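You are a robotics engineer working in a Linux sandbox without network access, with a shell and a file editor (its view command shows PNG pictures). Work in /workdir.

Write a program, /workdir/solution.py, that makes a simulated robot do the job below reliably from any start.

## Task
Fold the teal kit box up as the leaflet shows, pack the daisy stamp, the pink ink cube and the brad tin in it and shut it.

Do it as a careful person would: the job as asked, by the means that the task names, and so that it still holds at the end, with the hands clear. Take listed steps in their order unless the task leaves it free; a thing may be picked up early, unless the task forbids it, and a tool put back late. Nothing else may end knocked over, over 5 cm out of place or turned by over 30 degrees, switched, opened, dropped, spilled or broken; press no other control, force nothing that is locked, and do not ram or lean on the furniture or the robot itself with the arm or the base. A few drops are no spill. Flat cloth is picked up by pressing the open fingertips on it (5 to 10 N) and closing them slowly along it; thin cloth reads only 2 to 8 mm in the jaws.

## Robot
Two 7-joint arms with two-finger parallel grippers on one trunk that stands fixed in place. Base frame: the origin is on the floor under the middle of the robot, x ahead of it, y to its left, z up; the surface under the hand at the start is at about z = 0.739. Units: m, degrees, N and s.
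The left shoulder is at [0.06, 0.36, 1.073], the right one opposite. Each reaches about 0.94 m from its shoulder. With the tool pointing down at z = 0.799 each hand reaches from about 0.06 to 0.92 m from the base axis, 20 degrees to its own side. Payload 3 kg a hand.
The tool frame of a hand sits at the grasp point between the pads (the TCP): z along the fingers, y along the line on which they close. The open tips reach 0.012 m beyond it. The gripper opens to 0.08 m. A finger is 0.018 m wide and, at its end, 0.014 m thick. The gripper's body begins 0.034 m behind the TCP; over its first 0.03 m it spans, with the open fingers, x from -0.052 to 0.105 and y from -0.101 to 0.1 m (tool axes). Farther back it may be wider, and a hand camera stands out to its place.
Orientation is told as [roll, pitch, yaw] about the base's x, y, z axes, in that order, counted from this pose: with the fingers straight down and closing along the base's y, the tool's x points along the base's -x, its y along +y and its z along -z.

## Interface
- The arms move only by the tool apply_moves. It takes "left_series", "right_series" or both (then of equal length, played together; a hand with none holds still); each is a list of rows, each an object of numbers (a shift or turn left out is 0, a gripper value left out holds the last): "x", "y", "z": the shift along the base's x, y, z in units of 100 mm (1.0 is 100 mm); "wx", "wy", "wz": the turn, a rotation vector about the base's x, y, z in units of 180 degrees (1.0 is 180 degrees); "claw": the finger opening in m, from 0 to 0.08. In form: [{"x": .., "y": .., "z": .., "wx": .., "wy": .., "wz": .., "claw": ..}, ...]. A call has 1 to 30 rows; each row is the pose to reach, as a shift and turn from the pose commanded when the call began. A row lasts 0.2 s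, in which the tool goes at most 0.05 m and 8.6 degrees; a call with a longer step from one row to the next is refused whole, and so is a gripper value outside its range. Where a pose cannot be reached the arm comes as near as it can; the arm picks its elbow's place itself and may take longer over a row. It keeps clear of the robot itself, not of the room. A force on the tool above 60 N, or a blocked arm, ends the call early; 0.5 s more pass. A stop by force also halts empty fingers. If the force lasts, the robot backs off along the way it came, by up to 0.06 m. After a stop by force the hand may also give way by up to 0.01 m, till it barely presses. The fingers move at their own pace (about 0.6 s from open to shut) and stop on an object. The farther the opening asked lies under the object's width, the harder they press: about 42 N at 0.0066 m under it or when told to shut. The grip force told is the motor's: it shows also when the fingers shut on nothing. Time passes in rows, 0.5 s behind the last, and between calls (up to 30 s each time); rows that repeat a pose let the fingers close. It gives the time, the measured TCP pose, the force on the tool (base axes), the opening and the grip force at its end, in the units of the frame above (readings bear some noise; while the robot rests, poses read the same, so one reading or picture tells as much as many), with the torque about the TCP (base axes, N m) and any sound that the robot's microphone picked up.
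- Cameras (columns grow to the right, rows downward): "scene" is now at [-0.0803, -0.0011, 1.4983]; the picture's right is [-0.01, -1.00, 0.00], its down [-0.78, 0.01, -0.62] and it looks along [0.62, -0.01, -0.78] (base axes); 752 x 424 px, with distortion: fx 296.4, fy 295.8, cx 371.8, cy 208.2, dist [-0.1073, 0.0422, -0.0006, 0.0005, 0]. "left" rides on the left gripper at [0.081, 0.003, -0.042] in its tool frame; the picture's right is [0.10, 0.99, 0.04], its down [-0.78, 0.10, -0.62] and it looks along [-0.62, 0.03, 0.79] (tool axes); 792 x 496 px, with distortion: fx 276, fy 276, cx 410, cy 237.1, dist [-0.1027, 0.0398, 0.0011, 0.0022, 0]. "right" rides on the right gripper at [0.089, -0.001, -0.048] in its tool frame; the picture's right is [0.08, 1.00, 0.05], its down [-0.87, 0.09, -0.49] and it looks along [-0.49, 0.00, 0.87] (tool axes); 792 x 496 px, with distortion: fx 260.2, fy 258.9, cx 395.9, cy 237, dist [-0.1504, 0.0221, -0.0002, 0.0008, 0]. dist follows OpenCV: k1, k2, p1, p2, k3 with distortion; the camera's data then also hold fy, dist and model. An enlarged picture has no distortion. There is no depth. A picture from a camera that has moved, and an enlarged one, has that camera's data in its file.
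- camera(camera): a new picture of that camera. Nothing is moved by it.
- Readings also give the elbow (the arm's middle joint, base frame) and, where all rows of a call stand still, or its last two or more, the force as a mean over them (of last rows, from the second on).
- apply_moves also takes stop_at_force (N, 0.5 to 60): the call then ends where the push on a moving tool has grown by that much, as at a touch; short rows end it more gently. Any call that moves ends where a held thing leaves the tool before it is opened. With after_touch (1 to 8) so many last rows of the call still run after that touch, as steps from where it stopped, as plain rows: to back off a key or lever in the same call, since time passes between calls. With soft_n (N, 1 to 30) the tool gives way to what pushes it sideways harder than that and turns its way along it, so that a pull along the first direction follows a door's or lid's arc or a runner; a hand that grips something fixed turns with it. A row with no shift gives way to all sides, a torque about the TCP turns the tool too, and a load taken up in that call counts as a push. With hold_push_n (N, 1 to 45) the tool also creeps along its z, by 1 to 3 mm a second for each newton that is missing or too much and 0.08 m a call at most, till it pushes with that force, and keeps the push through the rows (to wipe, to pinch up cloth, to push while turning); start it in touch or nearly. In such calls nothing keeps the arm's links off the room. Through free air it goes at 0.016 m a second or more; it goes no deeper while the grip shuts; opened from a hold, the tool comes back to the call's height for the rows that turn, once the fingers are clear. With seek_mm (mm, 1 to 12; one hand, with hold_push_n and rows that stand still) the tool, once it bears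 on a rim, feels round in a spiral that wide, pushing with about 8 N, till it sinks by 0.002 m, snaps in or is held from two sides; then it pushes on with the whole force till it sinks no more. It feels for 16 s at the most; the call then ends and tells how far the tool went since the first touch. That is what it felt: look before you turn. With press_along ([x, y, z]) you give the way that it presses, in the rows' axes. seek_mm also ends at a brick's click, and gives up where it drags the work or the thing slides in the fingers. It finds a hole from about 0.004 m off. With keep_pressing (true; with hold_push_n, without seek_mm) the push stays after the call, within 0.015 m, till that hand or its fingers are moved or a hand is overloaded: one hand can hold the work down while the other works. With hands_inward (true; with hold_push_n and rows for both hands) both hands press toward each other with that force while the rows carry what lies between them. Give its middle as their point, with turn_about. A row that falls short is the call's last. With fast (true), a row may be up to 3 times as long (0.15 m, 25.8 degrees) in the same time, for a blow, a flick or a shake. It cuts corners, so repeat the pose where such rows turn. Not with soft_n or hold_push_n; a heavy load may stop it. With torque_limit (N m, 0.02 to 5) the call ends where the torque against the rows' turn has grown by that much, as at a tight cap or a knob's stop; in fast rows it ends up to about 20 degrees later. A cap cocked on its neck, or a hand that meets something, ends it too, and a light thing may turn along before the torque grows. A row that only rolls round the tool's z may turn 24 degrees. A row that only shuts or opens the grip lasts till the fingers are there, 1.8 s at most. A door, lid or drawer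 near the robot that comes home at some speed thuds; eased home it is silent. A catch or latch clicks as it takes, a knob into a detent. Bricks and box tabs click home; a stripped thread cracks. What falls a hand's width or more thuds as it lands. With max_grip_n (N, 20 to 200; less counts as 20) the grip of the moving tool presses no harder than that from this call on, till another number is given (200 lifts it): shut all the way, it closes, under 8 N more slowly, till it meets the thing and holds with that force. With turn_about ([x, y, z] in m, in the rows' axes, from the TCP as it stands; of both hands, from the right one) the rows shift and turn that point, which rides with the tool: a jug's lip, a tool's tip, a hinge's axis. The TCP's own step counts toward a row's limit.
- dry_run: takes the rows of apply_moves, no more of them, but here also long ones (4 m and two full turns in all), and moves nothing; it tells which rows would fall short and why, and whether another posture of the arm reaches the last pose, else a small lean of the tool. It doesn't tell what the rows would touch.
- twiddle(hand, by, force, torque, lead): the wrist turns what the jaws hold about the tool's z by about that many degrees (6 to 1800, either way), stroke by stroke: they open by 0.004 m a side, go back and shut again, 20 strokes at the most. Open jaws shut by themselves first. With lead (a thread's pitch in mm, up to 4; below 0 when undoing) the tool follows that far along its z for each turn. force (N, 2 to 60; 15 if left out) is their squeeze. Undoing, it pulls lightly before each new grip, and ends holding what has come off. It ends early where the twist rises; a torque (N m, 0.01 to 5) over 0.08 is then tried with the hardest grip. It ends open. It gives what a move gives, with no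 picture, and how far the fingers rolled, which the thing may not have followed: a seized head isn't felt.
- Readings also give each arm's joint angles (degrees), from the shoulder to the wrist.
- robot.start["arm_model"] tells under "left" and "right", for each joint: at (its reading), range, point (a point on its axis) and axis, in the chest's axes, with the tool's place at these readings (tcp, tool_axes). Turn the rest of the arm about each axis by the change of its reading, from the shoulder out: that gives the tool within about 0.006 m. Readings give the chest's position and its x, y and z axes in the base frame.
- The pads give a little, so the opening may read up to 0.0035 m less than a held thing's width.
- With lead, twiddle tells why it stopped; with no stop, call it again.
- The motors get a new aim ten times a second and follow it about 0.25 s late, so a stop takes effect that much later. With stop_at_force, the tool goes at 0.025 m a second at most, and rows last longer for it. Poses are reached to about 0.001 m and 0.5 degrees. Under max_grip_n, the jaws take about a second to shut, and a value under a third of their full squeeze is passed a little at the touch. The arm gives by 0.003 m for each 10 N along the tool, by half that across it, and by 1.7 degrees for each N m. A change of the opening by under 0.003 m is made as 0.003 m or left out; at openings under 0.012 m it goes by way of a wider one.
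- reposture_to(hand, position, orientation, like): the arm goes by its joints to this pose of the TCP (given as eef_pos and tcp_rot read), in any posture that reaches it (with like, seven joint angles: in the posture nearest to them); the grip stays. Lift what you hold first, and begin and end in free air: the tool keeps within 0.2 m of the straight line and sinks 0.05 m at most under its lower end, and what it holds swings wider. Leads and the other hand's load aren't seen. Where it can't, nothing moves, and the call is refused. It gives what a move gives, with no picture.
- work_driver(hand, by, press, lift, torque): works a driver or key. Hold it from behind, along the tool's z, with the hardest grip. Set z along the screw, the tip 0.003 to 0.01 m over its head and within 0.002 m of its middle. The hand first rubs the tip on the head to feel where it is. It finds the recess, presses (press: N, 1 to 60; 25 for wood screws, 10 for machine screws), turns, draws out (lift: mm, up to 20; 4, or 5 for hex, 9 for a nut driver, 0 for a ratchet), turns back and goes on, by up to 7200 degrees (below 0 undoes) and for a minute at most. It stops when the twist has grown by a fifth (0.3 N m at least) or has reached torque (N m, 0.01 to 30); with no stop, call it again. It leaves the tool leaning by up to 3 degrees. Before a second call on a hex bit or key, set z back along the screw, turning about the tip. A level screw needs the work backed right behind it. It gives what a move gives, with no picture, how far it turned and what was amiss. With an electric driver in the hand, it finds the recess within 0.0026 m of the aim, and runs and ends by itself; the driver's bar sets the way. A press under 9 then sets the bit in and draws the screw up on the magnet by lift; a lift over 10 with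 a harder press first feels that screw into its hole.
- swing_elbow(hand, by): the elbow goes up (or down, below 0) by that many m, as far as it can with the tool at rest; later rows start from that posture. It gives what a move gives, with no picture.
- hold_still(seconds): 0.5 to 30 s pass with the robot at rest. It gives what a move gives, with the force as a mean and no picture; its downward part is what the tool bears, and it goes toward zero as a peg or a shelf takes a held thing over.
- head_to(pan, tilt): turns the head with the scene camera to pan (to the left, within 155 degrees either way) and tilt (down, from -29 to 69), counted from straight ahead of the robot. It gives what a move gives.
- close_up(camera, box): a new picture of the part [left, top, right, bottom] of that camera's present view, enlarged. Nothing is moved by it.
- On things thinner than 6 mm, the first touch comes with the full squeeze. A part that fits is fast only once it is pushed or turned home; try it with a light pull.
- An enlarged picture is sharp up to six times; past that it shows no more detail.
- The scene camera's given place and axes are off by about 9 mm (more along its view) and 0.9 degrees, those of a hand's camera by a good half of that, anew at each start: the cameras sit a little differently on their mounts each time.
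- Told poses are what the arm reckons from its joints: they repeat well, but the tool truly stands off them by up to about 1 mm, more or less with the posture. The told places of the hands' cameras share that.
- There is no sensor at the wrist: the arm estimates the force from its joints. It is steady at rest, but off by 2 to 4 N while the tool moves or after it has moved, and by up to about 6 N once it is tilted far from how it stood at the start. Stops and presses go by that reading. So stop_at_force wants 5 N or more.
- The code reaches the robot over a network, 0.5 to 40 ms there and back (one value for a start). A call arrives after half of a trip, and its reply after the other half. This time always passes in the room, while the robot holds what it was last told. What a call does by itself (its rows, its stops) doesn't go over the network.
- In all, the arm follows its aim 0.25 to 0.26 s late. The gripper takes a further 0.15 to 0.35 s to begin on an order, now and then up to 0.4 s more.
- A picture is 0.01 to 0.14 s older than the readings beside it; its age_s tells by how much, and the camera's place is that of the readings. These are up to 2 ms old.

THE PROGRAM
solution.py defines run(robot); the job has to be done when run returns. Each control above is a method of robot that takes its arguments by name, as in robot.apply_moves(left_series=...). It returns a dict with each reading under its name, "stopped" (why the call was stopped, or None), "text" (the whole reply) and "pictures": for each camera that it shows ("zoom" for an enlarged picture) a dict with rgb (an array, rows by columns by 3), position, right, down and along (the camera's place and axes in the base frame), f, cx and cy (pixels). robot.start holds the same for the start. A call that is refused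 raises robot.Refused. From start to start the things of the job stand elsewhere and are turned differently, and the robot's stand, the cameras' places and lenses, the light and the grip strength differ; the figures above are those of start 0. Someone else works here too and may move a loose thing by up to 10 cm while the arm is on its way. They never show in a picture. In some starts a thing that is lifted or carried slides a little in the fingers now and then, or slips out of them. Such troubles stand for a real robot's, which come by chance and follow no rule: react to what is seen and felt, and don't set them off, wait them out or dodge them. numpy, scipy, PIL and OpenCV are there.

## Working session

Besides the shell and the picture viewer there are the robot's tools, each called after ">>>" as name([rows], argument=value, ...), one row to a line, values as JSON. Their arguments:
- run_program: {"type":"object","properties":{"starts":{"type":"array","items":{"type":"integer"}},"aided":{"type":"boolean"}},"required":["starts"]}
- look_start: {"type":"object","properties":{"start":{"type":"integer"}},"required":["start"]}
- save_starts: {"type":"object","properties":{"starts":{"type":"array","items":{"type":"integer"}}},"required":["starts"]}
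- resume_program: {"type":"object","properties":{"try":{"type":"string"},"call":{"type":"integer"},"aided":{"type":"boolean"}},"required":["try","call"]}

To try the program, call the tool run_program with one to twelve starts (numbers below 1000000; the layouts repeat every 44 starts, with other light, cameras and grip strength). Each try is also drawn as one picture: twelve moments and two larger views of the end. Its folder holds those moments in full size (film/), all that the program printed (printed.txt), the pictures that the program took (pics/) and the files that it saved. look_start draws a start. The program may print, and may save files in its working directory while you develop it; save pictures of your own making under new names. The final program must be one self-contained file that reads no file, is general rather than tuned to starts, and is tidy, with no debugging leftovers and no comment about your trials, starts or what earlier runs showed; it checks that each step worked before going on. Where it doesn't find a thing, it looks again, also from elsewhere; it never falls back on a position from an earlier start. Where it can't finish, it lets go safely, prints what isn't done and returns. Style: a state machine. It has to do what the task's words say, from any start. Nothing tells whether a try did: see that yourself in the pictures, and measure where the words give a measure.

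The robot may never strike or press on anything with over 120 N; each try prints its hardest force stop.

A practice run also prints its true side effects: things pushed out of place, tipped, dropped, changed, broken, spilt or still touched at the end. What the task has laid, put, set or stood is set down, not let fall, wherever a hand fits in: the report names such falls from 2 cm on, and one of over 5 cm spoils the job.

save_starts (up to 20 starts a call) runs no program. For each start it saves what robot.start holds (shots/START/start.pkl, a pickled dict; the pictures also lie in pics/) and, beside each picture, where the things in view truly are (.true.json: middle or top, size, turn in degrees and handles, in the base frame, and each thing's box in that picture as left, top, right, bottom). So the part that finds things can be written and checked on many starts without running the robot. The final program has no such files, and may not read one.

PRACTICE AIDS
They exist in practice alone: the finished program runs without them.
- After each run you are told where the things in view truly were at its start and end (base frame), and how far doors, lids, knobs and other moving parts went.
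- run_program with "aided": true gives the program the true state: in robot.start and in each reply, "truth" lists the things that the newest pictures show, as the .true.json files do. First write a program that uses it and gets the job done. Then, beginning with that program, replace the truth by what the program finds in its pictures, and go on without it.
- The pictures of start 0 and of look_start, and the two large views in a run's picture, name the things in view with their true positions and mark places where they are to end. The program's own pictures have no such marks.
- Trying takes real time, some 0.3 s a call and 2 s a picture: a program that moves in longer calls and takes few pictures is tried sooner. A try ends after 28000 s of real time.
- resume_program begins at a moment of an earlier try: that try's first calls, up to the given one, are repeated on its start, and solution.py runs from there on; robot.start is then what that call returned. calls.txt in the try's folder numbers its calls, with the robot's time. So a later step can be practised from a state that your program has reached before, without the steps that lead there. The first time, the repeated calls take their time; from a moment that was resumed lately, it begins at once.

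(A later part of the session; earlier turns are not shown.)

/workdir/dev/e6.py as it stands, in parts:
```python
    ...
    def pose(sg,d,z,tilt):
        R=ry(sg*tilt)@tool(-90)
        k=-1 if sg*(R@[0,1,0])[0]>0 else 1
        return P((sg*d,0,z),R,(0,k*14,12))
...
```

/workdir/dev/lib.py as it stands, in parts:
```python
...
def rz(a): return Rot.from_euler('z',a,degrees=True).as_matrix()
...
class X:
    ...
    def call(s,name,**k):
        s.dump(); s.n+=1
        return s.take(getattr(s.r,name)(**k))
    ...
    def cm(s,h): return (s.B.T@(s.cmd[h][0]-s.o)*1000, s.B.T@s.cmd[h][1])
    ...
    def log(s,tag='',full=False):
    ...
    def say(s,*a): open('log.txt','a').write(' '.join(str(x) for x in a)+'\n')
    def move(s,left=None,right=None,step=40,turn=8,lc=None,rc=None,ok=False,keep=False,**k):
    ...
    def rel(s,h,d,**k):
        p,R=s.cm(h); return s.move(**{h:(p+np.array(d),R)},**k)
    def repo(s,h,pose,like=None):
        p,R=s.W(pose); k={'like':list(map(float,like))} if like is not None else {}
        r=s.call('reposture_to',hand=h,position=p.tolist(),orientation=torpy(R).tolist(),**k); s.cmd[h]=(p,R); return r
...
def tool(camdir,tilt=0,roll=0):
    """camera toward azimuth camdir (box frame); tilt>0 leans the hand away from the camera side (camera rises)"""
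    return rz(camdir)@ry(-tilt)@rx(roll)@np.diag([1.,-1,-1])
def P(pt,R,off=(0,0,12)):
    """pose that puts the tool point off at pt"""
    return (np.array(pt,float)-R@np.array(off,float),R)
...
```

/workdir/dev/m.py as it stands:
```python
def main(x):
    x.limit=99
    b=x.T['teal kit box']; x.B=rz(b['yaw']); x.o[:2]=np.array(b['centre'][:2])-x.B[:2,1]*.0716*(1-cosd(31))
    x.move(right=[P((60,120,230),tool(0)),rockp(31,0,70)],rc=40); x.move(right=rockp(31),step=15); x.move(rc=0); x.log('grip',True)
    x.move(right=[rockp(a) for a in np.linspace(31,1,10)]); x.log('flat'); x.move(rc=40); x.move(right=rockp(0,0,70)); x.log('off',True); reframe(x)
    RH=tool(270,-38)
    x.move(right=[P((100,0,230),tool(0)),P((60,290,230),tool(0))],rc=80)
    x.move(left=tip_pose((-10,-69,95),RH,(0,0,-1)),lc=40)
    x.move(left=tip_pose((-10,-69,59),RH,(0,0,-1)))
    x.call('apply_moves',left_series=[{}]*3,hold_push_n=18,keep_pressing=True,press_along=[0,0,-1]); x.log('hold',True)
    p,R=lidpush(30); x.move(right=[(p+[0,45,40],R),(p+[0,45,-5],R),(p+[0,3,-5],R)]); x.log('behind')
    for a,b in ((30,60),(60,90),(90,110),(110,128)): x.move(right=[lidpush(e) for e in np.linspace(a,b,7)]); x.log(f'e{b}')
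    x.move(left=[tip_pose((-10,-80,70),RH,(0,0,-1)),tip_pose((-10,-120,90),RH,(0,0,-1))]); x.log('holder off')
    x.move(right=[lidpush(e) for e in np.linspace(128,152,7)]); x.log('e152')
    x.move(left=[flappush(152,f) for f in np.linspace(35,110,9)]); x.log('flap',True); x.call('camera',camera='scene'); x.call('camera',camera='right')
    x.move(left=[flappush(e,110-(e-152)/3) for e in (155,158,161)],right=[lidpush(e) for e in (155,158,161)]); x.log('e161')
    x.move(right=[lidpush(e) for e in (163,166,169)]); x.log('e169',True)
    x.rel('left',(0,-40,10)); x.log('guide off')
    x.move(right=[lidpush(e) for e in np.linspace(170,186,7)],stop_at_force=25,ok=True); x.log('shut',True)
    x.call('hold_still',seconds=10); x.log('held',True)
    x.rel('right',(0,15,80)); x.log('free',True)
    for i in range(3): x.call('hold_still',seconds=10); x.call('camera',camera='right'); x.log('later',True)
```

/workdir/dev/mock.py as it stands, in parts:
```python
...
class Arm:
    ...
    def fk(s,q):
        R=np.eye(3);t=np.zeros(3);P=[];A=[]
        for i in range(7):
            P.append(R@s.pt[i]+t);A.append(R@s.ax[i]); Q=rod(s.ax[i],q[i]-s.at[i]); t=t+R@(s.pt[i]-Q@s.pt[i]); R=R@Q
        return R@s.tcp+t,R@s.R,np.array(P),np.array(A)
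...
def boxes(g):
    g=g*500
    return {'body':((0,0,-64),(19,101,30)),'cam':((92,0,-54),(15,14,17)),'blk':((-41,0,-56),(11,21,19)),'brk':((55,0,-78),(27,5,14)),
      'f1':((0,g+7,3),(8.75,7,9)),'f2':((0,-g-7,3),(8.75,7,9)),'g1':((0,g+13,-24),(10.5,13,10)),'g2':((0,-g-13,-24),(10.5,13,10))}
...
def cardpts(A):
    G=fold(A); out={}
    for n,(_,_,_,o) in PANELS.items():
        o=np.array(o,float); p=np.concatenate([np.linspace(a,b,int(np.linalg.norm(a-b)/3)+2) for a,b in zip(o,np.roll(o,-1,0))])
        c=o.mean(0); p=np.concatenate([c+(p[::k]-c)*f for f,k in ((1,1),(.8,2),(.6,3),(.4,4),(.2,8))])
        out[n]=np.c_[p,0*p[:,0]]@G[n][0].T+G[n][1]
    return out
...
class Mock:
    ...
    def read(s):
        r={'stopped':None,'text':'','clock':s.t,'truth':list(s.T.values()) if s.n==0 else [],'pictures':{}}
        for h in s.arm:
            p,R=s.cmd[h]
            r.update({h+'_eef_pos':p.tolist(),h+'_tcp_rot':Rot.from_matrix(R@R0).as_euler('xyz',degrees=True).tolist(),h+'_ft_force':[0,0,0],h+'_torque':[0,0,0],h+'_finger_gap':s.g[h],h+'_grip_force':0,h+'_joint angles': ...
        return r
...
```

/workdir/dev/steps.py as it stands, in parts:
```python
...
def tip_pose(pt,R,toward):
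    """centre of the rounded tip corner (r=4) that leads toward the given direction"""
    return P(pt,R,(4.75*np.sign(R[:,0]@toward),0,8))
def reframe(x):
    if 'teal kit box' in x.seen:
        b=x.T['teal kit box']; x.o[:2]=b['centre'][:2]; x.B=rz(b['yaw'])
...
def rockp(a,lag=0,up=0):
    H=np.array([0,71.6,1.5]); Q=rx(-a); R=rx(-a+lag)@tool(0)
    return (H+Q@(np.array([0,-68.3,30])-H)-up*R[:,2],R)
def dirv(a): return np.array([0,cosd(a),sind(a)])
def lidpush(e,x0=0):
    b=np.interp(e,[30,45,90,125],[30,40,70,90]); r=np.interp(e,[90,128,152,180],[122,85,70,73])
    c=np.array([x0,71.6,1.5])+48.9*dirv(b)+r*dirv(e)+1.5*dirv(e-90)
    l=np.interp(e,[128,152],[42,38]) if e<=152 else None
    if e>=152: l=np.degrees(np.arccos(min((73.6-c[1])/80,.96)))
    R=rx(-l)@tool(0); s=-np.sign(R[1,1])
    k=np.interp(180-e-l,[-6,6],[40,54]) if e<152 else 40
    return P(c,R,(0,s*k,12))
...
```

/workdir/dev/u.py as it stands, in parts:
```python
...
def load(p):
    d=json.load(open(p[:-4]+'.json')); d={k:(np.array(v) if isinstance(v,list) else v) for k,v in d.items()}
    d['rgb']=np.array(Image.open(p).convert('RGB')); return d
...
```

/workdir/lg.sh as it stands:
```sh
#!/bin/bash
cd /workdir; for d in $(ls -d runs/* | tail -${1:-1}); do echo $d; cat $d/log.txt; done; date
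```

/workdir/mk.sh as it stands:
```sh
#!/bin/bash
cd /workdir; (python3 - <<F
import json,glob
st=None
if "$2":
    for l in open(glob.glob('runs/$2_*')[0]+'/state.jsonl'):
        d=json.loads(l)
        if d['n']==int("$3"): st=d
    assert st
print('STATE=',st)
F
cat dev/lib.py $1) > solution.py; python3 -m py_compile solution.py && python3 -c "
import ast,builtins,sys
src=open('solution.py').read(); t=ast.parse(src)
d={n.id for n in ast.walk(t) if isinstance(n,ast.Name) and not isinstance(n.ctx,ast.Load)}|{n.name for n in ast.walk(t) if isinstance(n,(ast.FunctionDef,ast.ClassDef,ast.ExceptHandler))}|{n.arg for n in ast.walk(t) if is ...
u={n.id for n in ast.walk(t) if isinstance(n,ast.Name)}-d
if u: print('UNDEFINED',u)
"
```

```bash
cd /workdir && python3 - <<'F'
s=open('dev/m.py').read()
s=s.replace("x.log('flat'); x.move(rc=40)","x.log('flat')\n    pose=x.cm('right'); x.o[:2]=(.47,-.04); x.B=rz(-138); x.move(right=pose,step=12,turn=3); x.log('turned')\n    x.move(rc=40)")
open('dev/m.py','w').write(s)
F
./mk.sh "dev/steps.py dev/m.py" 038 189 && python3 dev/mock.py 17
```

```text
#198 clear 233 l5/l5 low 67 lcam joint 0 lJ6 err 3 ['main:285']
#199 clear 296 blk/body low 25 lcam joint 0 lJ6 err 33 ['main:286']
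#200 clear 296 blk/body low 25 lcam joint 0 lJ6 err 31 []
#206 clear 88 blk/f1 low 36 lcam joint 0 lJ6 err 37 ['main:290']
#208 clear 39 blk/body low 34 rbody joint 0 lJ6 err 13 ['main:292']
#211 clear 40 blk/body low 27 lcam joint 0 lJ6 err 27 ['main:293']
#213 clear 48 blk/body low 30 lcam joint 0 lJ6 err 49 ['main:295', 'rel:102']
calls 222 time 80
```

```bash
cd /workdir && python3 - <<'F'
import pickle,numpy as np
d=pickle.load(open('shots/17/start.pkl','rb'))
np.set_printoptions(precision=3,suppress=True)
for h in ('left','right'):
    m=d['arm_model'][h]
    for k in m: print(h,k,np.array(m[k]).tolist())
print([k for k in d]); print({k:v for k,v in d['pictures']['left'].items() if k!='rgb'})
F
tail -3 /tmp/mock/state.jsonl | python3 -c "
import sys,json
for l in sys.stdin: d=json.loads(l); print(d['n'],[round(a) for a in d['q']['left']],[round(a) for a in d['q']['right']])"; grep '"n": 182' runs/033*/state.jsonl | python3 -c "
import sys,json
for l in sys.stdin: d=json.loads(l); print(d['n'],[round(a) for a in d['q']['left']],[round(a) for a in d['q']['right']])"
```

```text
left at [-8.93, -11.23, 1.55, 133.55, 0.36, 57.7, -7.62]
left range [[-164.0, 164.0], [-99.0, 99.0], [-164.0, 164.0], [6.0, 174.0], [-164.0, 164.0], [-33.0, 179.0], [-209.0, 119.0]]
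left point [[0.06, 0.36, 0.0], [0.06, 0.36, 0.0], [-0.0008, 0.3505, 0.3099], [0.0795, 0.3608, 0.326], [0.4449, 0.409, 0.1904], [0.4449, 0.409, 0.1904], [0.5321, 0.4207, 0.0834]]
left axis [[0.0, 0.0, -1.0], [-0.1551, 0.9879, 0.0], [0.1924, 0.0302, -0.9809], [-0.129, 0.9916, 0.0053], [-0.8376, -0.1118, 0.5347], [-0.1323, 0.9912, 0.0], [0.0004, 0.0001, 1.0]]
left slides [False, False, False, False, False, False, False]
left tcp [0.532, 0.4207, -0.0166]
left tool_axes [[-1.0, 0.0003, 0.0004], [0.0003, 1.0, -0.0001], [-0.0004, -0.0001, -1.0]]
right at [36.82, -11.64, 5.75, 133.38, 1.4, 58.16, 41.76]
right range [[-164.0, 164.0], [-99.0, 99.0], [-164.0, 164.0], [6.0, 174.0], [-164.0, 164.0], [-33.0, 179.0], [-209.0, 119.0]]
right point [[0.06, -0.36, 0.0], [0.06, -0.36, 0.0], [0.009, -0.3982, 0.3095], [0.0684, -0.3434, 0.3261], [0.3431, -0.0958, 0.1939], [0.3431, -0.0958, 0.1939], [0.4088, -0.0371, 0.087]]
right axis [[0.0, 0.0, 1.0], [-0.5993, 0.8005, 0.0], [-0.1615, -0.1209, 0.9794], [-0.6748, 0.7378, -0.0202], [0.6343, 0.5658, -0.5268], [-0.6653, 0.7466, 0.0006], [0.0002, 0.0011, -1.0]]
right slides [False, False, False, False, False, False, False]
right tcp [0.4088, -0.037, -0.013]
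right tool_axes [[-1.0, 0.0009, -0.0002], [0.0008, 1.0, 0.0011], [0.0002, 0.0011, -1.0]]
['stopped', 'text', 'clock', 'left_eef_pos', 'left_tcp_rot', 'left_ft_force', 'left_torque', 'left_finger_gap', 'left_grip_force', 'left_joint angles', 'left_elbow', 'right_eef_pos', 'right_tcp_rot', 'right_ft_force', 'right_torque', 'right_finger_gap', 'right_grip_force', 'right_joint angles', 'right_elbow', 'chest position', 'chest axes', 'head pan, tilt', 'pictures', 'arm_model']
{'position': array([0.442, 0.421, 1.103]), 'right': array([-0.032,  0.999,  0.044]), 'down': array([ 0.797, -0.002,  0.604]), 'along': array([ 0.603,  0.054, -0.796]), 'f': 242.9, 'cx': 417.6, 'cy': 246.5, 'fy': 243.2, 'dist': array([-0.105,  0.025,  0.002, -0.   ,  0.   ]), 'model': 'radial', 'age_s': 0.045}
220 [27, 25, 12, 159, -3, -33, -9] [31, 18, -3, 127, 31, 45, -38]
221 [27, 25, 12, 159, -3, -33, -9] [31, 18, -3, 127, 31, 45, -38]
222 [27, 25, 12, 159, -3, -33, -9] [31, 18, -3, 127, 31, 45, -38]
182 [-31, 42, 66, 148, -134, 43, 118] [-38, 42, 64, 104, -38, 65, -112]
182 [-31, 42, 66, 148, -134, 43, 118] [-38, 42, 64, 104, -38, 65, -112]
```

```bash
cd /workdir && sed -i 's/x.o\[:2\]=(.47,-.04); x.B=rz(-138)/x.o[:2]=(.46,-.13); x.B=rz(-124)/' dev/m.py && sed -i 's/l=np.interp(e,\[128,152\],\[42,38\])/l=np.interp(e,[40,90,128,152],[25,42,42,38])/' dev/steps.py && ./mk.sh "dev/steps.py dev/m.py" 038 189 && python3 dev/mock.py 17
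```

```text
#199 clear 253 l5/up low 32 lcam joint 6 lJ6 err 0 ['main:286']
#200 clear 254 l5/up low 32 lcam joint 6 lJ6 err 0 []
#206 clear 86 blk/f1 low 43 lcam joint 6 lJ6 err 0 ['main:290']
#211 clear 31 blk/body low 33 lcam joint 7 lJ6 err 0 ['main:293']
#212 clear 17 blk/body low 33 lcam joint 46 rJ4 err 0 ['main:294']
#213 clear 37 blk/body low 38 lcam joint 4 lJ6 err 0 ['main:295', 'rel:102']
calls 222 time 79
```

>>> resume_program(try="038_start17", call=189, aided=true)

```text
start 17: the program ran to its end; ended at 470 s after 19 calls; force stops 0; side effects: kit box hangs over the edge; picture: runs/039_start17/film.png
truly, at the start (base frame, m): teal kit box middle [0.505, -0.032, 0.751], turned -88.0 degrees; daisy stamp middle [0.418, 0.217, 0.765], turned -20.0 degrees; teal kit box inside top [0.507, -0.032, 0.752], turned -88.0 degrees; pink ink cube middle [0.412, 0.287, 0.766], turned 36.0 degrees; brad tin middle [0.438, 0.399, 0.765], turned 20.0 degrees; teal kit box front wall middle [0.409, -0.036, 0.751], turned to -0.0 degrees (shut 90.0, open 0.0); teal kit box wall top middle [0.381, -0.038, 0.751], turned to -0.0 degrees (shut 90.0, open 0.0); teal kit box inner wall middle [0.354, -0.039, 0.751], turned to -0.0 degrees (shut 90.0, open 0.0); teal kit box right front ear middle [0.412, -0.147, 0.751], turned to -0.0 degrees (shut 90.0, open 0.0); teal kit box left front ear middle [0.403, 0.074, 0.751], turned to -0.0 degrees (shut 90.0, open 0.0); teal kit box right side middle [0.51, -0.144, 0.751], turned to 0.0 degrees (shut 90.0, open 0.0); teal kit box left side middle [0.5, 0.079, 0.751], turned to -0.0 degrees (shut 90.0, open 0.0); kit goods board middle [0.423, 0.299, 0.752], turned 165.0 degrees; teal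 kit box back wall middle [0.601, -0.028, 0.751], turned to -0.0 degrees (shut 90.0, open 0.0); teal kit box right back ear middle [0.605, -0.139, 0.751], turned to 0.0 degrees (shut 90.0, open 0.0); teal kit box left back ear middle [0.596, 0.082, 0.751], turned to 0.0 degrees (shut 90.0, open 0.0)
truly, at the end (base frame, m): teal kit box middle [0.328, -0.042, 0.751], turned -124.0 degrees; teal kit box inside top [0.33, -0.043, 0.752], turned -124.0 degrees; teal kit box lid middle [0.446, -0.121, 0.842], turned to 14.3 degrees (shut 90.0, open 0.0); teal kit box left back ear middle [0.418, -0.031, 0.776], turned to 88.7 degrees (shut 90.0, open 0.0); teal kit box back wall middle [0.402, -0.092, 0.768], turned to 44.1 degrees (shut 90.0, open 0.0); teal kit box lid flap middle [0.467, -0.135, 0.916], turned to 59.0 degrees (shut 90.0, open 0.0); teal kit box right back ear middle [0.352, -0.13, 0.776], turned to 89.0 degrees (shut 90.0, open 0.0); teal kit box left side middle [0.377, 0.03, 0.776], turned to 89.3 degrees (shut 90.0, open 0.0); teal kit box wall top middle [0.271, -0.004, 0.8], turned to 86.0 degrees (shut 90.0, open 0.0); teal kit box left lid wing middle [0.48, -0.045, 0.854], turned to 90.1 degrees (shut 90.0, open 0.0); teal kit box inner wall middle [0.275, -0.006, 0.776], turned to 93.1 degrees (shut 90.0, open 0.0); teal kit box right side middle [0.28, -0.114, 0.776], turned to 89.1 degrees (shut 90.0, open 0.0); teal kit box front wall middle [0.269, -0.002, 0.776], turned to 89.4 degrees (shut 90.0, open 0.0); teal kit box right lid wing middle [0.388, -0.181, 0.854], turned to 91.1 degrees (shut 90.0, open 0.0); teal kit box right front ear middle [0.239, -0.052, 0.776], turned to 89.6 degrees (shut 90.0, open 0.0); kit goods board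 middle [0.423, 0.299, 0.752], turned 165.0 degrees
truly, parts that move: teal kit box front wall turns from 90 (shut) to 0 (open) degrees: -0 at the start, -0 to 90.4 on the way, 89.4 at the end; teal kit box wall top turns from 90 (shut) to 0 (open) degrees: -0 at the start, -0 to 86.8 on the way, 86 at the end; teal kit box inner wall turns from 90 (shut) to 0 (open) degrees: -0 at the start, -0 to 93.7 on the way, 93.1 at the end; teal kit box right front ear turns from 90 (shut) to 0 (open) degrees: -0 at the start, -0 to 89.9 on the way, 89.6 at the end; teal kit box left front ear turns from 90 (shut) to 0 (open) degrees: -0 at the start, -0 to 89.9 on the way, 89.6 at the end; teal kit box right side turns from 90 (shut) to 0 (open) degrees: 0 at the start, 0 to 89.2 on the way, 89.1 at the end; teal kit box left side turns from 90 (shut) to 0 (open) degrees: -0 at the start, -0 to 89.3 on the way, 89.3 at the end; teal kit box back wall turns from 90 (shut) to 0 (open) degrees: -0 at the start, -0 to 90.5 on the way, 44.1 at the end
```

```bash
cd /workdir && ./lg.sh
```

```text
runs/039_start17
#192 grip L(-199.7,107.3,171.0) F(2,-2,2) R(0.3,-33.5,97.8) F(-1,-0,-1) | RS=89 LS=89 RFE=90 LFE=90 RBE=88 LBE=88 FW=90 WT=87 IW=94 BW=32 LW=90 box(-0,10,38) y-112 t31  
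#193 flat R(-0.3,-67.1,32.4) F(-0,1,0) |  box(-0,0,3) y-112 t1  
#194 turned R(1.0,-68.0,32.6) F(-0,-1,2) |  box(1,-0,3) y-124 t1  
#196 off L(-276.5,16.7,171.1) F(2,-2,2) R(-0.4,-68.4,100.0) F(-1,-0,-1) | RS=89 LS=89 RFE=90 LFE=90 RBE=88 LBE=88 FW=89 WT=86 IW=93 BW=32 box(1,-1,1) y-124 t0  
#200 hold L(-9.4,-69.4,66.8) F(2,-2,14) R(59.7,289.1,242.1) F(0,0,2) | RS=89 LS=89 RFE=90 LFE=90 RBE=88 LBE=88 FW=90 WT=86 IW=93 BW=32 FL=59 box(0,0,1) y-124 t0  
#201 behind R(0.2,278.2,67.6) F(1,2,2) | RW=91 FL=82   
#202 e60 R(-0.7,217.5,126.5) F(-1,0,-0) | LID=3 FL=59   
#203 e90 R(0.6,138.2,141.5) F(-2,2,2) | LID=7   
#204 e110 R(-0.0,93.4,120.1) F(-0,-0,3) | BW=90 LID=16   
#205 e128 R(-0.3,68.6,91.1) F(-1,0,4) | RBE=90 LBE=90 LID=38   
#206 holder off L(-9.8,-121.3,91.9) F(4,0,0) | RBE=89 LBE=89 FW=89 BW=44 LID=14 box(0,-158,1) y-124 t0  
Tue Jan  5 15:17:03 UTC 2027
```

View /workdir/runs/039_start17/film.png

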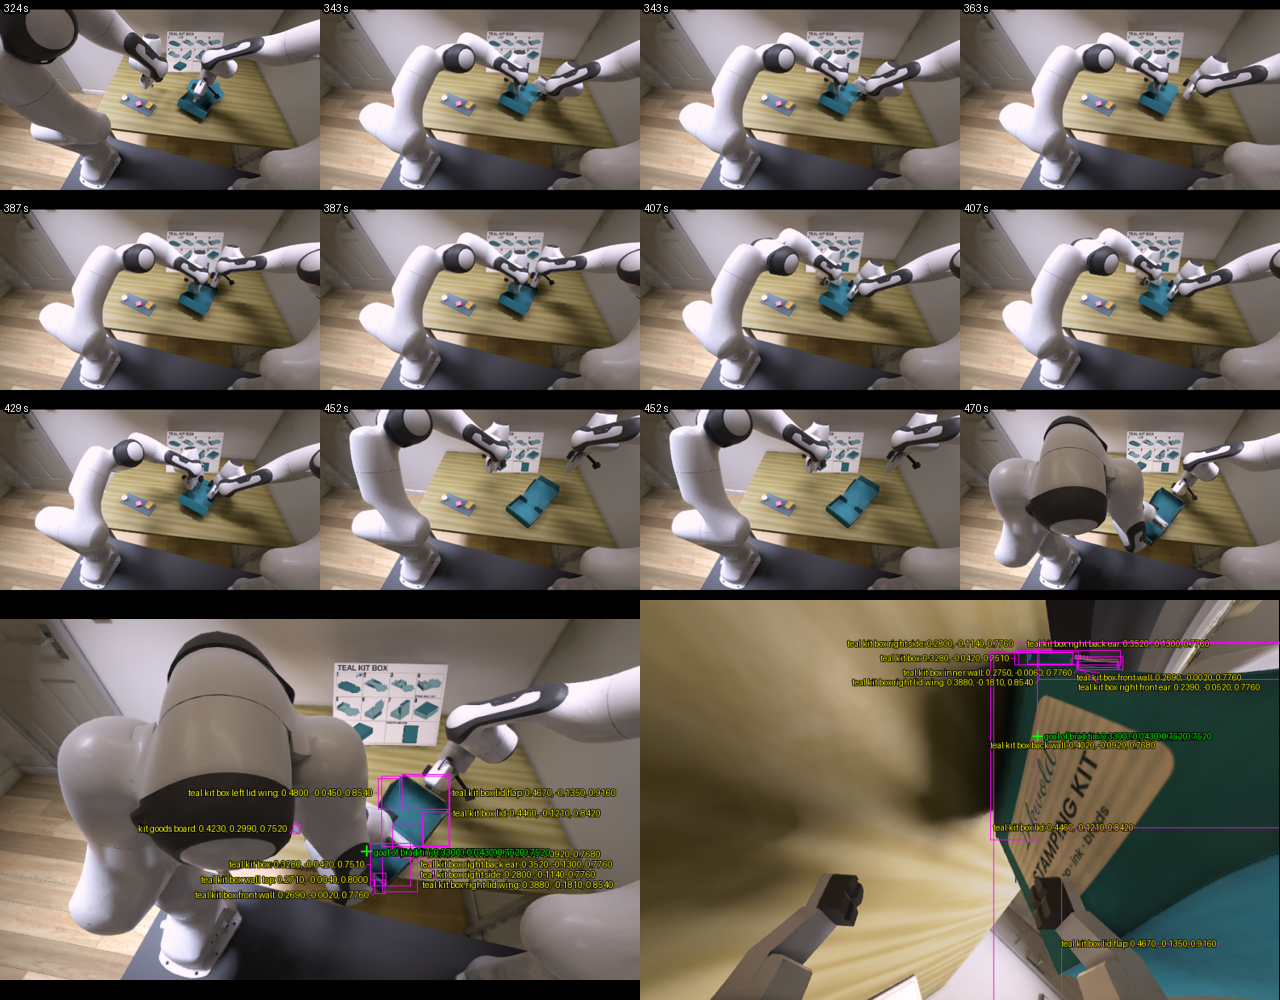

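```bash
cd /workdir
cat > /tmp/s1.py <<'F'
import sys; sys.path.insert(0,'/workdir/dev')
from mock import *
STATE=None
exec(open('/workdir/dev/lib.py').read())
import itertools
base=dict(RS=90,LS=90,RFE=90,LFE=90,RBE=90,LBE=90,FW=90,WT=87,IW=93,BW=90,RW=90,LW=90)
pts=[]
for e in range(100,158,3):
    for f in (48,60,75):
        c=cardpts({**base,'LID':e-90,'FL':f}); pts+=[c[n] for n in (('LID','FL','LW') if f==60 else ('FL',))]
pts=np.concatenate(pts); pts=pts[pts[:,1]<10]; print(len(pts))
res=[]
for cam,tilt,g,s,x0 in itertools.product((135,150,165,180,195,210,225,240,255,270,90,60,30),(-40,-30,-20,-10,0,20,30,40),(0,80),(1,-1),(-70,-55)):
    R=tool(cam,tilt); p=np.array([x0,-69,56])-R@[4.75*np.sign(-R[2,0]),s*(g/2+7),8]
    L=(pts-p)@R; best=(1e9,''); low=1e9
    for m,(c,h) in {**boxes(g/1000),'l7':((0,0,-170),(43,43,75))}.items():
        d=np.abs(L-c)-h; d=(np.linalg.norm(np.maximum(d,0),axis=1)+np.minimum(d.max(1),0)).min()-1.5
        best=min(best,(round(d,1),m)); low=min(low,(p+R@c)[2]-np.abs(R[2])@h)
    res.append((best,cam,tilt,g,s,x0,round(low),p.round()))
res.sort(key=lambda r:-r[0][0])
for r in res[:30]: print(r)
F
python3 /tmp/s1.py
```

```text
17870
((np.float64(-1.4), 'f1'), 195, -40, 80, 1, -70, 25, array([ -59., -115.,   65.]))
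((np.float64(-2.0), 'f1'), 225, -40, 80, 1, -70, 25, array([ -38., -103.,   65.]))
((np.float64(-2.2), 'f1'), 210, -40, 80, 1, -70, 25, array([ -48., -110.,   65.]))
((np.float64(-2.2), 'f2'), 30, 40, 80, -1, -70, 50, array([ -48., -110.,   65.]))
((np.float64(-2.5), 'g1'), 240, -40, 80, 1, -70, 25, array([-30., -94.,  65.]))
((np.float64(-2.6), 'g1'), 210, -30, 80, 1, -70, 44, array([ -46., -110.,   65.]))
((np.float64(-2.6), 'g2'), 30, 30, 80, -1, -70, 51, array([ -46., -110.,   65.]))
((np.float64(-3.6), 'body'), 180, -40, 80, 1, -70, 25, array([ -72., -116.,   65.]))
((np.float64(-3.7), 'g1'), 225, -30, 80, 1, -70, 44, array([ -37., -102.,   65.]))
((np.float64(-4.0), 'g2'), 225, -40, 80, -1, -70, 25, array([-104.,  -37.,   65.]))
((np.float64(-4.3), 'body'), 195, -30, 80, 1, -70, 44, array([ -58., -114.,   65.]))
((np.float64(-6.0), 'cam'), 60, 40, 80, -1, -70, 50, array([-30., -94.,  65.]))
((np.float64(-6.4), 'blk'), 255, -40, 80, 1, -70, 25, array([-25., -83.,  65.]))
((np.float64(-6.8), 'g2'), 240, -40, 80, -1, -70, 25, array([-111.,  -47.,   65.]))
((np.float64(-6.8), 'g1'), 60, 40, 80, 1, -70, 50, array([-111.,  -47.,   65.]))
((np.float64(-7.2), 'blk'), 210, -40, 80, -1, -70, 25, array([-95., -29.,  65.]))
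((np.float64(-7.2), 'body'), 210, -20, 80, 1, -70, 51, array([ -45., -109.,   65.]))
((np.float64(-7.7), 'blk'), 210, -40, 0, 1, -70, 25, array([-68., -76.,  65.]))
((np.float64(-7.7), 'blk'), 210, -40, 0, -1, -70, 25, array([-75., -64.,  65.]))
((np.float64(-7.8), 'cam'), 30, 20, 80, -1, -70, 51, array([ -45., -109.,   65.]))
((np.float64(-8.1), 'blk'), 225, -30, 80, -1, -70, 44, array([-103.,  -36.,   65.]))
((np.float64(-8.5), 'blk'), 195, -40, 0, 1, -70, 25, array([-70., -76.,  65.]))
((np.float64(-8.6), 'blk'), 240, -30, 80, 1, -70, 44, array([-29., -92.,  65.]))
((np.float64(-8.6), 'cam'), 30, 40, 0, -1, -70, 50, array([-68., -76.,  65.]))
((np.float64(-8.7), 'g1'), 210, -40, 80, 1, -55, 25, array([ -33., -110.,   65.]))
((np.float64(-8.7), 'blk'), 225, -40, 0, 1, -70, 25, array([-66., -75.,  65.]))
((np.float64(-8.7), 'blk'), 225, -40, 0, -1, -70, 25, array([-76., -65.,  65.]))
((np.float64(-8.7), 'g1'), 240, -40, 80, 1, -55, 25, array([-15., -94.,  65.]))
((np.float64(-8.7), 'g1'), 255, -40, 80, 1, -55, 25, array([-10., -83.,  65.]))
((np.float64(-8.7), 'g2'), 60, 40, 80, -1, -55, 50, array([-15., -94.,  65.]))
```

```bash
cd /workdir && grep '"n": 205' runs/039*/state.jsonl | tail -1 | python3 -c "
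import sys,json
for l in sys.stdin: d=json.loads(l); print(d['n'],[round(a) for a in d['q']['left']],[round(a) for a in d['q']['right']])"
cat > dev/ik.py <<'F'
"""batched numeric IK with the third joint fixed"""
import sys; sys.path.insert(0,'/workdir/dev')
from mock import *
STATE=None
exec(open('/workdir/dev/lib.py').read()); exec(open('/workdir/dev/steps.py').read())
D=pickle.load(open('/workdir/shots/17/start.pkl','rb'))
ARM={h:Arm(D['arm_model'][h],np.array(D['chest position'])) for h in ('left','right')}
def unit(v): return v/np.linalg.norm(v,axis=-1,keepdims=True)
def dot(a,b): return (a*b).sum(-1)
def ang(a,b,n): return np.degrees(np.arctan2(dot(np.cross(a,b),n),dot(a,b)))
LO=np.array([-164,-99,-164,6,-164,-33,-209.]); HI=np.array([164,99,164,174,164,179,119.])
def postures(h,p,R,q7=np.arange(-209,119.1,2)):
    """all joint vectors (deg) for a pose, and the elbow's swing from straight up"""
    sg=1 if h=='right' else -1; S=np.array([.06,-.36*sg,1.073]); z=R[:,2]
    t=np.radians(q7)[:,None]*sg; u=-np.cos(t)*R[:,0]+np.sin(t)*R[:,1]
    a6=np.cross(u,z); w=p-.207*z-.088*u-S; d=np.linalg.norm(w,axis=1); w=w/d[:,None]
    A,B=np.hypot(.316,.0825),np.hypot(.384,.0825); al,be=np.arctan2(.0825,.316),np.arctan2(.0825,.384)
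    with np.errstate(invalid='ignore'):
        gs=np.arccos((A*A+d*d-B*B)/(2*A*d))+al; gw=np.arccos((B*B+d*d-A*A)/(2*B*d))+be
        ph=np.arctan2(w@z,dot(w,u)); de=np.arccos(np.cos(gw)/np.hypot(w@z,dot(w,u)))
    out=[]
    for k in (1,-1):
        th=(ph+k*de)[:,None]; f=np.cos(th)*u+np.sin(th)*z
        n=unit(np.cross(w,f)); up=np.cos(gs)[:,None]*w+np.sin(gs)[:,None]*np.cross(w,n)
        sw=ang(unit(np.cross([0,0,1],w)),n,w)*sg
        for m in (1,-1):
            q1=np.arctan2(m*up[:,1],m*up[:,0]); q2=m*np.arccos(up[:,2]); a2=np.c_[-np.sin(q1),np.cos(q1),0*q1]
            out.append(np.c_[sg*np.degrees(q1),np.degrees(q2),sg*ang(a2,n,up),np.degrees(gs+gw),sg*ang(n,a6,f),90-np.degrees(th[:,0]),q7,sw])
    out=np.concatenate(out); out=out[np.isfinite(out).all(1)]; out[:,5]=(out[:,5]+107)%360-107
    return out[:,:7],out[:,7]
def best(h,p,R,lo=-10,hi=35):
    q,sw=postures(h,p,R); m=np.minimum(q-LO,HI-q); m[:,3]=np.minimum(m[:,3],q[:,3]-35); k=(sw>lo)&(sw<hi)&(np.abs(q[:,2])<100)
    if not k.any(): return -99,None,None
    i=np.where(k,m.min(1),-999).argmax(); return m[i].min(),q[i].round(),round(sw[i])
if __name__=='__main__':
    for h in ARM:
        for q in (ARM[h].at,np.radians([-31,42,66,148,-134,43,118]),np.radians([27,25,12,159,-3,-33,-9])):
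            p,R,_,_=ARM[h].fk(q); Q,sw=postures(h,p,R,np.degrees(q[6:])); print(h,np.degrees(q).round()); print(np.c_[Q,sw].round())
F
python3 dev/ik.py
```

```text
205 [82, 35, -24, 140, 13, -27, 19] [-26, 36, 41, 117, 9, 64, -47]
left [ -9. -11.   2. 134.   0.  58.  -8.]
[[ 171.   11. -178.  134.    0.   58.   -8.   -0.]
 [  -9.  -11.    2.  134.    0.   58.   -8.   -0.]
 [  -7.  139. -180.  134.  180.  175.   -8. -180.]
 [ 173. -139.    0.  134.  180.  175.   -8. -180.]]
left [ -31.   42.   66.  148. -134.   43.  118.]
[[ 122.   93.  -79.  148.  -46.  -66.  118.  -92.]
 [ -58.  -93.  101.  148.  -46.  -66.  118.  -92.]
 [ -31.   42.   66.  148. -134.   43.  118.   39.]
 [ 149.  -42. -114.  148. -134.   43.  118.   39.]]
left [ 27.  25.  12. 159.  -3. -33.  -9.]
[[  27.   25.   12.  159.   -3.  -33.   -9.    6.]
 [-153.  -25. -168.  159.   -3.  -33.   -9.    6.]
 [-146.  150.   -6.  159. -177.  100.   -9. -177.]
 [  34. -150.  174.  159. -177.  100.   -9. -177.]]
right [ 37. -12.   6. 133.   1.  58.  42.]
[[-143.   12. -174.  133.    1.   58.   42.   -1.]
 [  37.  -12.    6.  133.    1.   58.   42.   -1.]
 [  43.  138. -180.  133.  179.  175.   42. -180.]
 [-137. -138.    0.  133.  179.  175.   42. -180.]]
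right [ -31.   42.   66.  148. -134.   43.  118.]
[[ 122.   93.  -79.  148.  -46.  -66.  118.  -92.]
 [ -58.  -93.  101.  148.  -46.  -66.  118.  -92.]
 [ -31.   42.   66.  148. -134.   43.  118.   39.]
 [ 149.  -42. -114.  148. -134.   43.  118.   39.]]
right [ 27.  25.  12. 159.  -3. -33.  -9.]
[[  27.   25.   12.  159.   -3.  -33.   -9.    6.]
 [-153.  -25. -168.  159.   -3.  -33.   -9.    6.]
 [-146.  150.   -6.  159. -177.  100.   -9. -177.]
 [  34. -150.  174.  159. -177.  100.   -9. -177.]]
```

```bash
cd /workdir && cat > /tmp/s2.py <<'F'
import sys; sys.path.insert(0,'/workdir/dev')
from ik import *
import matplotlib
F
python3 /tmp/s2.py 2>&1 | tail -1; cat > /tmp/s2.py <<'F'
import sys; sys.path.insert(0,'/workdir/dev')
from ik import *
for run in ('038','039'):
  last={}
  for l in open(glob.glob(f'runs/{run}_*')[0]+'/state.jsonl'):
    d=json.loads(l); s=''
    for h in ARM:
        q=np.array(d['q'][h])
        if h in last and np.abs(last[h]-q).max()<12: continue
        last[h]=q; p,R,_,_=ARM[h].fk(np.radians(q)); Q,sw=postures(h,p,R,q[6:])
        s+=f' {h[0]} {q.round().astype(int).tolist()} sw {sw[np.abs(Q-q).sum(1).argmin()]:.0f}' if len(Q) else ''
    if s: print(d['n'],s)
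F
python3 /tmp/s2.py
```

```text
ModuleNotFoundError: No module named 'matplotlib'
153  l [-14, 0, 35, 146, 0, 34, -90] sw 0 r [-18, 33, 46, 111, 10, 76, -45] sw 23
154  l [10, 38, 29, 92, -21, 56, -55] sw 17 r [-28, 8, 33, 134, -7, 39, -14] sw 4
156  l [14, 61, 28, 78, -19, 42, -59] sw 25
159  r [-9, 33, 17, 126, -24, 24, 48] sw 9
161  r [-21, 33, 29, 129, -15, 17, 38] sw 16
162  r [-36, 43, 39, 127, -45, 20, -33] sw 26
166  r [-25, 47, 41, 97, -38, 51, -38] sw 29
168  r [-17, 59, 36, 87, -42, 48, -34] sw 31
169  r [-19, 59, 41, 84, -32, 62, -41] sw 34
174  r [-51, 25, 55, 123, -28, 46, -48] sw 20
175  l [9, 45, 32, 91, -16, 45, -57] sw 22
176  l [11, 44, 19, 78, -15, 61, -34] sw 13
177  r [-37, 31, 55, 125, -29, 32, -32] sw 25
178  r [-23, 47, 37, 116, -40, 23, -29] sw 27
181  l [22, 56, 10, 79, -11, 46, 13] sw 8
184  l [3, 62, 32, 80, -23, 45, -75] sw 28
188  l [-8, 29, 37, 108, -23, 50, -72] sw 17
189  r [-35, 30, 52, 127, -28, 29, -32] sw 24
189  l [-8, 30, 37, 108, -23, 50, -72] sw 17 r [-35, 30, 52, 127, -28, 29, -32] sw 24
190  r [-32, 35, 65, 123, -7, 60, -30] sw 31
193  r [6, 28, 33, 139, -39, 22, 4] sw 15
196  r [-10, 10, 45, 149, -18, 24, -5] sw 7
197  r [-26, 17, 30, 111, -10, 55, -48] sw 8
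198  l [88, 29, -29, 143, 15, -22, 16] sw -14
201  r [-20, 50, 29, 88, -8, 68, -48] sw 22
203  r [-28, 37, 40, 106, 7, 75, -47] sw 23
206  r [-26, 36, 41, 118, 8, 63, -47] sw 23
```

```bash
cd /workdir
cat > /tmp/s3.py <<'F'
import sys; sys.path.insert(0,'/workdir/dev')
from ik import *
def W(o,yaw,pose): return (np.array([*o,.74])+rz(yaw)@pose[0]/1000,rz(yaw)@pose[1])
sets={'L camup58':('left',[tip_pose((0,y,z),tool(90,58),(0,0,-1)) for y,z in ((-69,56),(-115,85))]),
'L camdn35':('left',[tip_pose((-100,y,z),tool(270,-35),(0,0,-1)) for y,z in ((-69,56),(-115,85))]),
'R push':('right',[lidpush(e) for e in (30,60,90,128,156,183)])}
for yaw in (-90,-120,-150,-180,-210):
    print('yaw',yaw,'   '.join(f'{n:16s}' for n in sets))
    for X_ in (.42,.5,.58,.66):
        print(f' x{X_:.2f}','   '.join(' '.join(f'{min(best(h,*W((X_,Y),yaw,p),-20,50)[0] for p in ps):3.0f}' for Y in (0,-.1,-.2,-.3)) for h,ps in sets.values()))
print(best('left',*W((.55,-.15),-150,sets['L camup58'][1][0]),-20,50))
F
python3 /tmp/s3.py
```

```text
yaw -90 L camup58          L camdn35          R push          
 x0.42  25  41  59  47    10  11   0  10   -99  26  39  38
 x0.50  32  46  54  43    12  14   4  18   -99 -99 -99 -99
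 x0.58  41  54  51  37    14  14  16  26   -99 -99 -99 -99
 x0.66  46  55  43  21    17  12  28  36   -99 -99 -99 -99
yaw -120 L camup58          L camdn35          R push          
 x0.42  10  22  35  53    13  14  20  17    52  42  36  34
 x0.50   1  14  27  47    25  24  31  28    24  32  33  28
 x0.58  -3   9  23  42    37  36  35  36   -99 -99 -99 -99
 x0.66  -2   8  20  36    47  44  42  42   -99 -99 -99 -99
yaw -150 L camup58          L camdn35          R push          
 x0.42  10  -0  -6   2    33  38  46  45    43  34  29  27
 x0.50  20  10   5   2    39  47  53  47    56  47  43  42
 x0.58  30  20  15  14    50  52  50  43    53  53  48  37
 x0.66  42  33  28  28    56  51  44  29    20  19   7 -99
yaw -180 L camup58          L camdn35          R push          
 x0.42  25  36  48  48    41  49  59  50    18  18  20  21
 x0.50  38  45  56  51    55  60  52  41    32  32  34  34
 x0.58  52  58  53  44    56  50  41  13    46  47  48  48
 x0.66  55  49  42  28    43  33   0 -99    55  60  62  58
yaw -210 L camup58          L camdn35          R push          
 x0.42  49  55  57  48    62  57  48  24     9  10  11   4
 x0.50  60  56  49  38    55  47  28 -99    21  20   9  16
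 x0.58  50  46  36   8    35  18 -99 -99    25  19  21  28
 x0.66  29  19 -99 -99   -99 -99 -99 -99    33  32  35  41
(np.float64(13.253353329284522), array([ 69.,  38., -25., 119., 151.,  38.,  31.]), -16)
```

```bash
cd /workdir && sed -n '/^def unit/,/^    i=np.where/p' dev/ik.py > dev/ikf.py && cat > dev/m.py <<'F'
RH=tool(90,58)
def flappush(e,f,r=28,x0=0):
    c=np.array([x0,71.6,50.4])+133*dirv(e)+r*dirv(e+f)+5.5*dirv(e+f-90); c[2]=max(c[2],66)
    return tip_pose(c,RH,(0,1,0))
def rb(x,h,pose):
    m,q,sw=best(h,*x.W(pose),-10,40); x.say('repo',h,m,q,sw); x.repo(h,pose,q)
def main(x):
    x.limit=999
    pose=x.cm('right'); x.o[:2]=(.53,-.13); x.B=rz(-180); x.move(right=pose,step=15,turn=5); x.log('turned'); x.limit=30
    x.move(rc=40); x.move(right=rockp(0,0,70)); x.log('off',True); reframe(x)
    x.move(right=[P((0,-60,230),tool(0)),P((0,290,230),tool(0))],rc=80)
    rb(x,'left',tip_pose((0,-90,160),RH,(0,0,-1)))
    x.move(left=[tip_pose((0,-68,90),RH,(0,0,-1)),tip_pose((0,-68,59),RH,(0,0,-1))],lc=40)
    x.call('apply_moves',left_series=[{}]*3,hold_push_n=18,keep_pressing=True,press_along=[0,0,-1]); x.log('hold',True)
    p,R=lidpush(30); x.move(right=[(p+[0,45,40],R),(p+[0,45,-5],R),(p+[0,3,-5],R)]); x.log('behind')
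    for a,b in ((30,90),(90,128),(128,145),(145,156)): x.move(right=[lidpush(e) for e in np.linspace(a,b,8)]); x.log(f'e{b}')
    x.call('camera',camera='scene'); x.call('camera',camera='right'); x.call('camera',camera='left')
    x.move(left=[tip_pose((0,-68,58),RH,(0,0,-1)),tip_pose((0,-100,58),RH,(0,0,-1)),flappush(156,45,40)]); x.log('holder off')
    x.move(left=[flappush(156,f) for f in np.linspace(45,108,9)]); x.log('flap',True); x.call('camera',camera='scene'); x.call('camera',camera='right'); x.call('camera',camera='left')
    x.move(right=[lidpush(e) for e in (158,161,164,167,170)]); x.log('e170',True)
    x.rel('left',(0,-40,10)); x.log('guide off')
    x.move(right=[lidpush(e) for e in np.linspace(170,186,7)],stop_at_force=25,ok=True); x.log('shut',True)
    x.call('hold_still',seconds=10); x.log('held',True)
    x.rel('right',(0,15,80)); x.log('free',True)
    for i in range(3): x.call('hold_still',seconds=10); x.call('camera',camera='left'); x.log('later',True)
F
./mk.sh "dev/ikf.py dev/steps.py dev/m.py" 039 194
```

```text
(no output)
```

>>> resume_program(try="039_start17", call=194, aided=true)

```text
start 17: the program ran to its end; ended at 474 s after 18 calls; force stops 0; side effects: kit box lid is still touched; picture: runs/040_start17/film.png
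truly, at the start (base frame, m): teal kit box middle [0.505, -0.032, 0.751], turned -88.0 degrees; daisy stamp middle [0.418, 0.217, 0.765], turned -20.0 degrees; teal kit box inside top [0.507, -0.032, 0.752], turned -88.0 degrees; pink ink cube middle [0.412, 0.287, 0.766], turned 36.0 degrees; brad tin middle [0.438, 0.399, 0.765], turned 20.0 degrees; teal kit box front wall middle [0.409, -0.036, 0.751], turned to -0.0 degrees (shut 90.0, open 0.0); teal kit box wall top middle [0.381, -0.038, 0.751], turned to -0.0 degrees (shut 90.0, open 0.0); teal kit box inner wall middle [0.354, -0.039, 0.751], turned to -0.0 degrees (shut 90.0, open 0.0); teal kit box right front ear middle [0.412, -0.147, 0.751], turned to -0.0 degrees (shut 90.0, open 0.0); teal kit box left front ear middle [0.403, 0.074, 0.751], turned to -0.0 degrees (shut 90.0, open 0.0); teal kit box right side middle [0.51, -0.144, 0.751], turned to 0.0 degrees (shut 90.0, open 0.0); teal kit box left side middle [0.5, 0.079, 0.751], turned to -0.0 degrees (shut 90.0, open 0.0); kit goods board middle [0.423, 0.299, 0.752], turned 165.0 degrees; teal kit box back wall middle [0.601, -0.028, 0.751], turned to -0.0 degrees (shut 90.0, open 0.0); teal kit box right back ear middle [0.605, -0.139, 0.751], turned to 0.0 degrees (shut 90.0, open 0.0); teal kit box left back ear middle [0.596, 0.082, 0.751], turned to 0.0 degrees (shut 90.0, open 0.0)
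truly, at the end (base frame, m): teal kit box middle [0.531, -0.099, 0.751], turned -180.0 degrees; daisy stamp middle [0.418, 0.217, 0.765], turned -20.0 degrees; pink ink cube middle [0.412, 0.287, 0.766], turned 36.0 degrees; brad tin middle [0.438, 0.399, 0.765], turned 20.0 degrees; teal kit box lid flap middle [0.531, -0.05, 0.869], turned to 56.9 degrees (shut 90.0, open 0.0); teal kit box wall top middle [0.531, -0.031, 0.8], turned to 91.1 degrees (shut 90.0, open 0.0); teal kit box back wall middle [0.531, -0.174, 0.775], turned to 83.3 degrees (shut 90.0, open 0.0); teal kit box lid middle [0.531, -0.122, 0.838], turned to 61.3 degrees (shut 90.0, open 0.0); teal kit box front wall middle [0.531, -0.028, 0.776], turned to 89.4 degrees (shut 90.0, open 0.0); teal kit box inner wall middle [0.531, -0.035, 0.776], turned to 88.1 degrees (shut 90.0, open 0.0); teal kit box right back ear middle [0.472, -0.168, 0.776], turned to 89.1 degrees (shut 90.0, open 0.0); teal kit box right front ear middle [0.473, -0.031, 0.776], turned to 89.6 degrees (shut 90.0, open 0.0); teal kit box right lid wing middle [0.449, -0.11, 0.825], turned to 91.1 degrees (shut 90.0, open 0.0); teal kit box right side middle [0.444, -0.1, 0.776], turned to 89.3 degrees (shut 90.0, open 0.0); kit goods board middle [0.423, 0.299, 0.752], turned 165.0 degrees; kit box leaflet middle [0.921, -0.001, 0.882], turned -78.0 degrees
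truly, parts that move: teal kit box front wall turns from 90 (shut) to 0 (open) degrees: -0 at the start, -0 to 90.5 on the way, 89.4 at the end; teal kit box wall top turns from 90 (shut) to 0 (open) degrees: -0 at the start, -0 to 91.1 on the way, 91.1 at the end; teal kit box inner wall turns from 90 (shut) to 0 (open) degrees: -0 at the start, -0 to 93.7 on the way, 88.1 at the end; teal kit box right front ear turns from 90 (shut) to 0 (open) degrees: -0 at the start, -0 to 89.6 on the way, 89.6 at the end; teal kit box left front ear turns from 90 (shut) to 0 (open) degrees: -0 at the start, -0 to -0 on the way, -0 at the end; teal kit box right side turns from 90 (shut) to 0 (open) degrees: 0 at the start, 0 to 89.3 on the way, 89.3 at the end; teal kit box left side turns from 90 (shut) to 0 (open) degrees: -0 at the start, -0 to 89.3 on the way, 89.3 at the end; teal kit box back wall turns from 90 (shut) to 0 (open) degrees: -0 at the start, -0 to 90.5 on the way, 83.3 at the end
```

```bash
cd /workdir && ./lg.sh
```

```text
runs/040_start17
#195 turned R(-0.1,-68.4,32.5) F(-0,-0,1) | RS=89 LS=89 RBE=88 LBE=88 FW=90 WT=87 IW=94 BW=32 RW=91 LW=90 box(0,0,3) y-180 t1  
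#197 off L(-99.0,-220.0,171.0) F(2,0,1) R(0.5,-68.0,98.8) F(1,1,-3) | RS=89 LS=89 RBE=88 LBE=88 FW=89 WT=86 IW=93 BW=32 RW=91 LW=90 box(0,0,1) y-180 t0  
repo left 50.414520930603615 [-10.  27.  45. 124.  82.  31.  45.] 19
#201 hold L(0.3,-71.1,64.5) F(3,3,14) R(-0.4,288.7,242.8) F(-0,1,1) | RS=89 LS=89 RBE=88 LBE=88 FW=90 WT=88 IW=91 BW=32 RW=91 FL=59 box(-0,-2,1) y-180 t0  
#202 behind R(0.0,278.0,69.2) F(-1,3,1) | WT=90 IW=89 FL=76   
#203 e90 R(0.1,137.8,141.8) F(-1,1,0) | RBE=89 BW=79 LID=7 FL=59   
#204 e128 R(0.1,68.5,91.5) F(0,-0,3) | RBE=90 LBE=90 BW=90 LID=36   
#205 e145 R(-0.1,52.0,76.4) F(-0,3,0) | LID=54 box(-0,-2,2) y-180 t1  
#206 e156 R(-0.1,47.9,68.6) F(-1,-1,2) | WT=91 IW=88 LID=64 box(-0,-2,1) y-180 t0  
#210 holder off L(-0.7,-100.2,90.0) F(2,4,-1) | RFE=90 RBE=89 FW=89 BW=83 LID=61 FL=57 box(-1,-31,1) y-180 t0  
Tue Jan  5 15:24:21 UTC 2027
```

```bash
cd /workdir && ls runs/040_start17/pics && cat dev/u.py && python3 -c "
from PIL import Image; import glob
fs=sorted(glob.glob('runs/040_start17/pics/*.png')); print(fs)
W=Image.new('RGB',(1584,992))
for i,f in enumerate([fs[0],fs[1],fs[2],fs[3]]): W.paste(Image.open(f),(792*(i%2),496*(i//2)))
W.save('/tmp/v.png')"
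```

```text
256_scene.json
256_scene.png
257_right.json
257_right.png
258_left.json
258_left.png
260_left.json
260_left.png
261_right.json
261_right.png
import json,numpy as np,cv2,glob,pickle
from PIL import Image
def load(p):
    d=json.load(open(p[:-4]+'.json')); d={k:(np.array(v) if isinstance(v,list) else v) for k,v in d.items()}
    d['rgb']=np.array(Image.open(p).convert('RGB')); return d
def proj(c,P):
    P=np.asarray(P,float)-c['position']
    z=P@c['along']; x=P@c['right']/z; y=P@c['down']/z
    if 'dist' in c:
        k1,k2,p1,p2,k3=c['dist']; r=x*x+y*y; s=1+k1*r+k2*r*r+k3*r**3
        x,y=x*s+2*p1*x*y+p2*(r+2*x*x),y*s+p1*(r+2*y*y)+2*p2*x*y
    return np.stack([c['cx']+c['f']*x,c['cy']+c.get('fy',c['f'])*y],-1)
def montage(files,out,cols=2,w=800):
    ims=[Image.open(f).convert('RGB') if isinstance(f,str) else Image.fromarray(f) for f in files]
    ims=[i.resize((w,int(i.height*w/i.width)),Image.LANCZOS) for i in ims]
    h=max(i.height for i in ims)
    m=Image.new('RGB',(cols*w,h*((len(ims)+cols-1)//cols)))
    for k,i in enumerate(ims): m.paste(i,((k%cols)*w,(k//cols)*h))
    m.save(out)
['runs/040_start17/pics/256_scene.png', 'runs/040_start17/pics/257_right.png', 'runs/040_start17/pics/258_left.png', 'runs/040_start17/pics/260_left.png', 'runs/040_start17/pics/261_right.png']
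```

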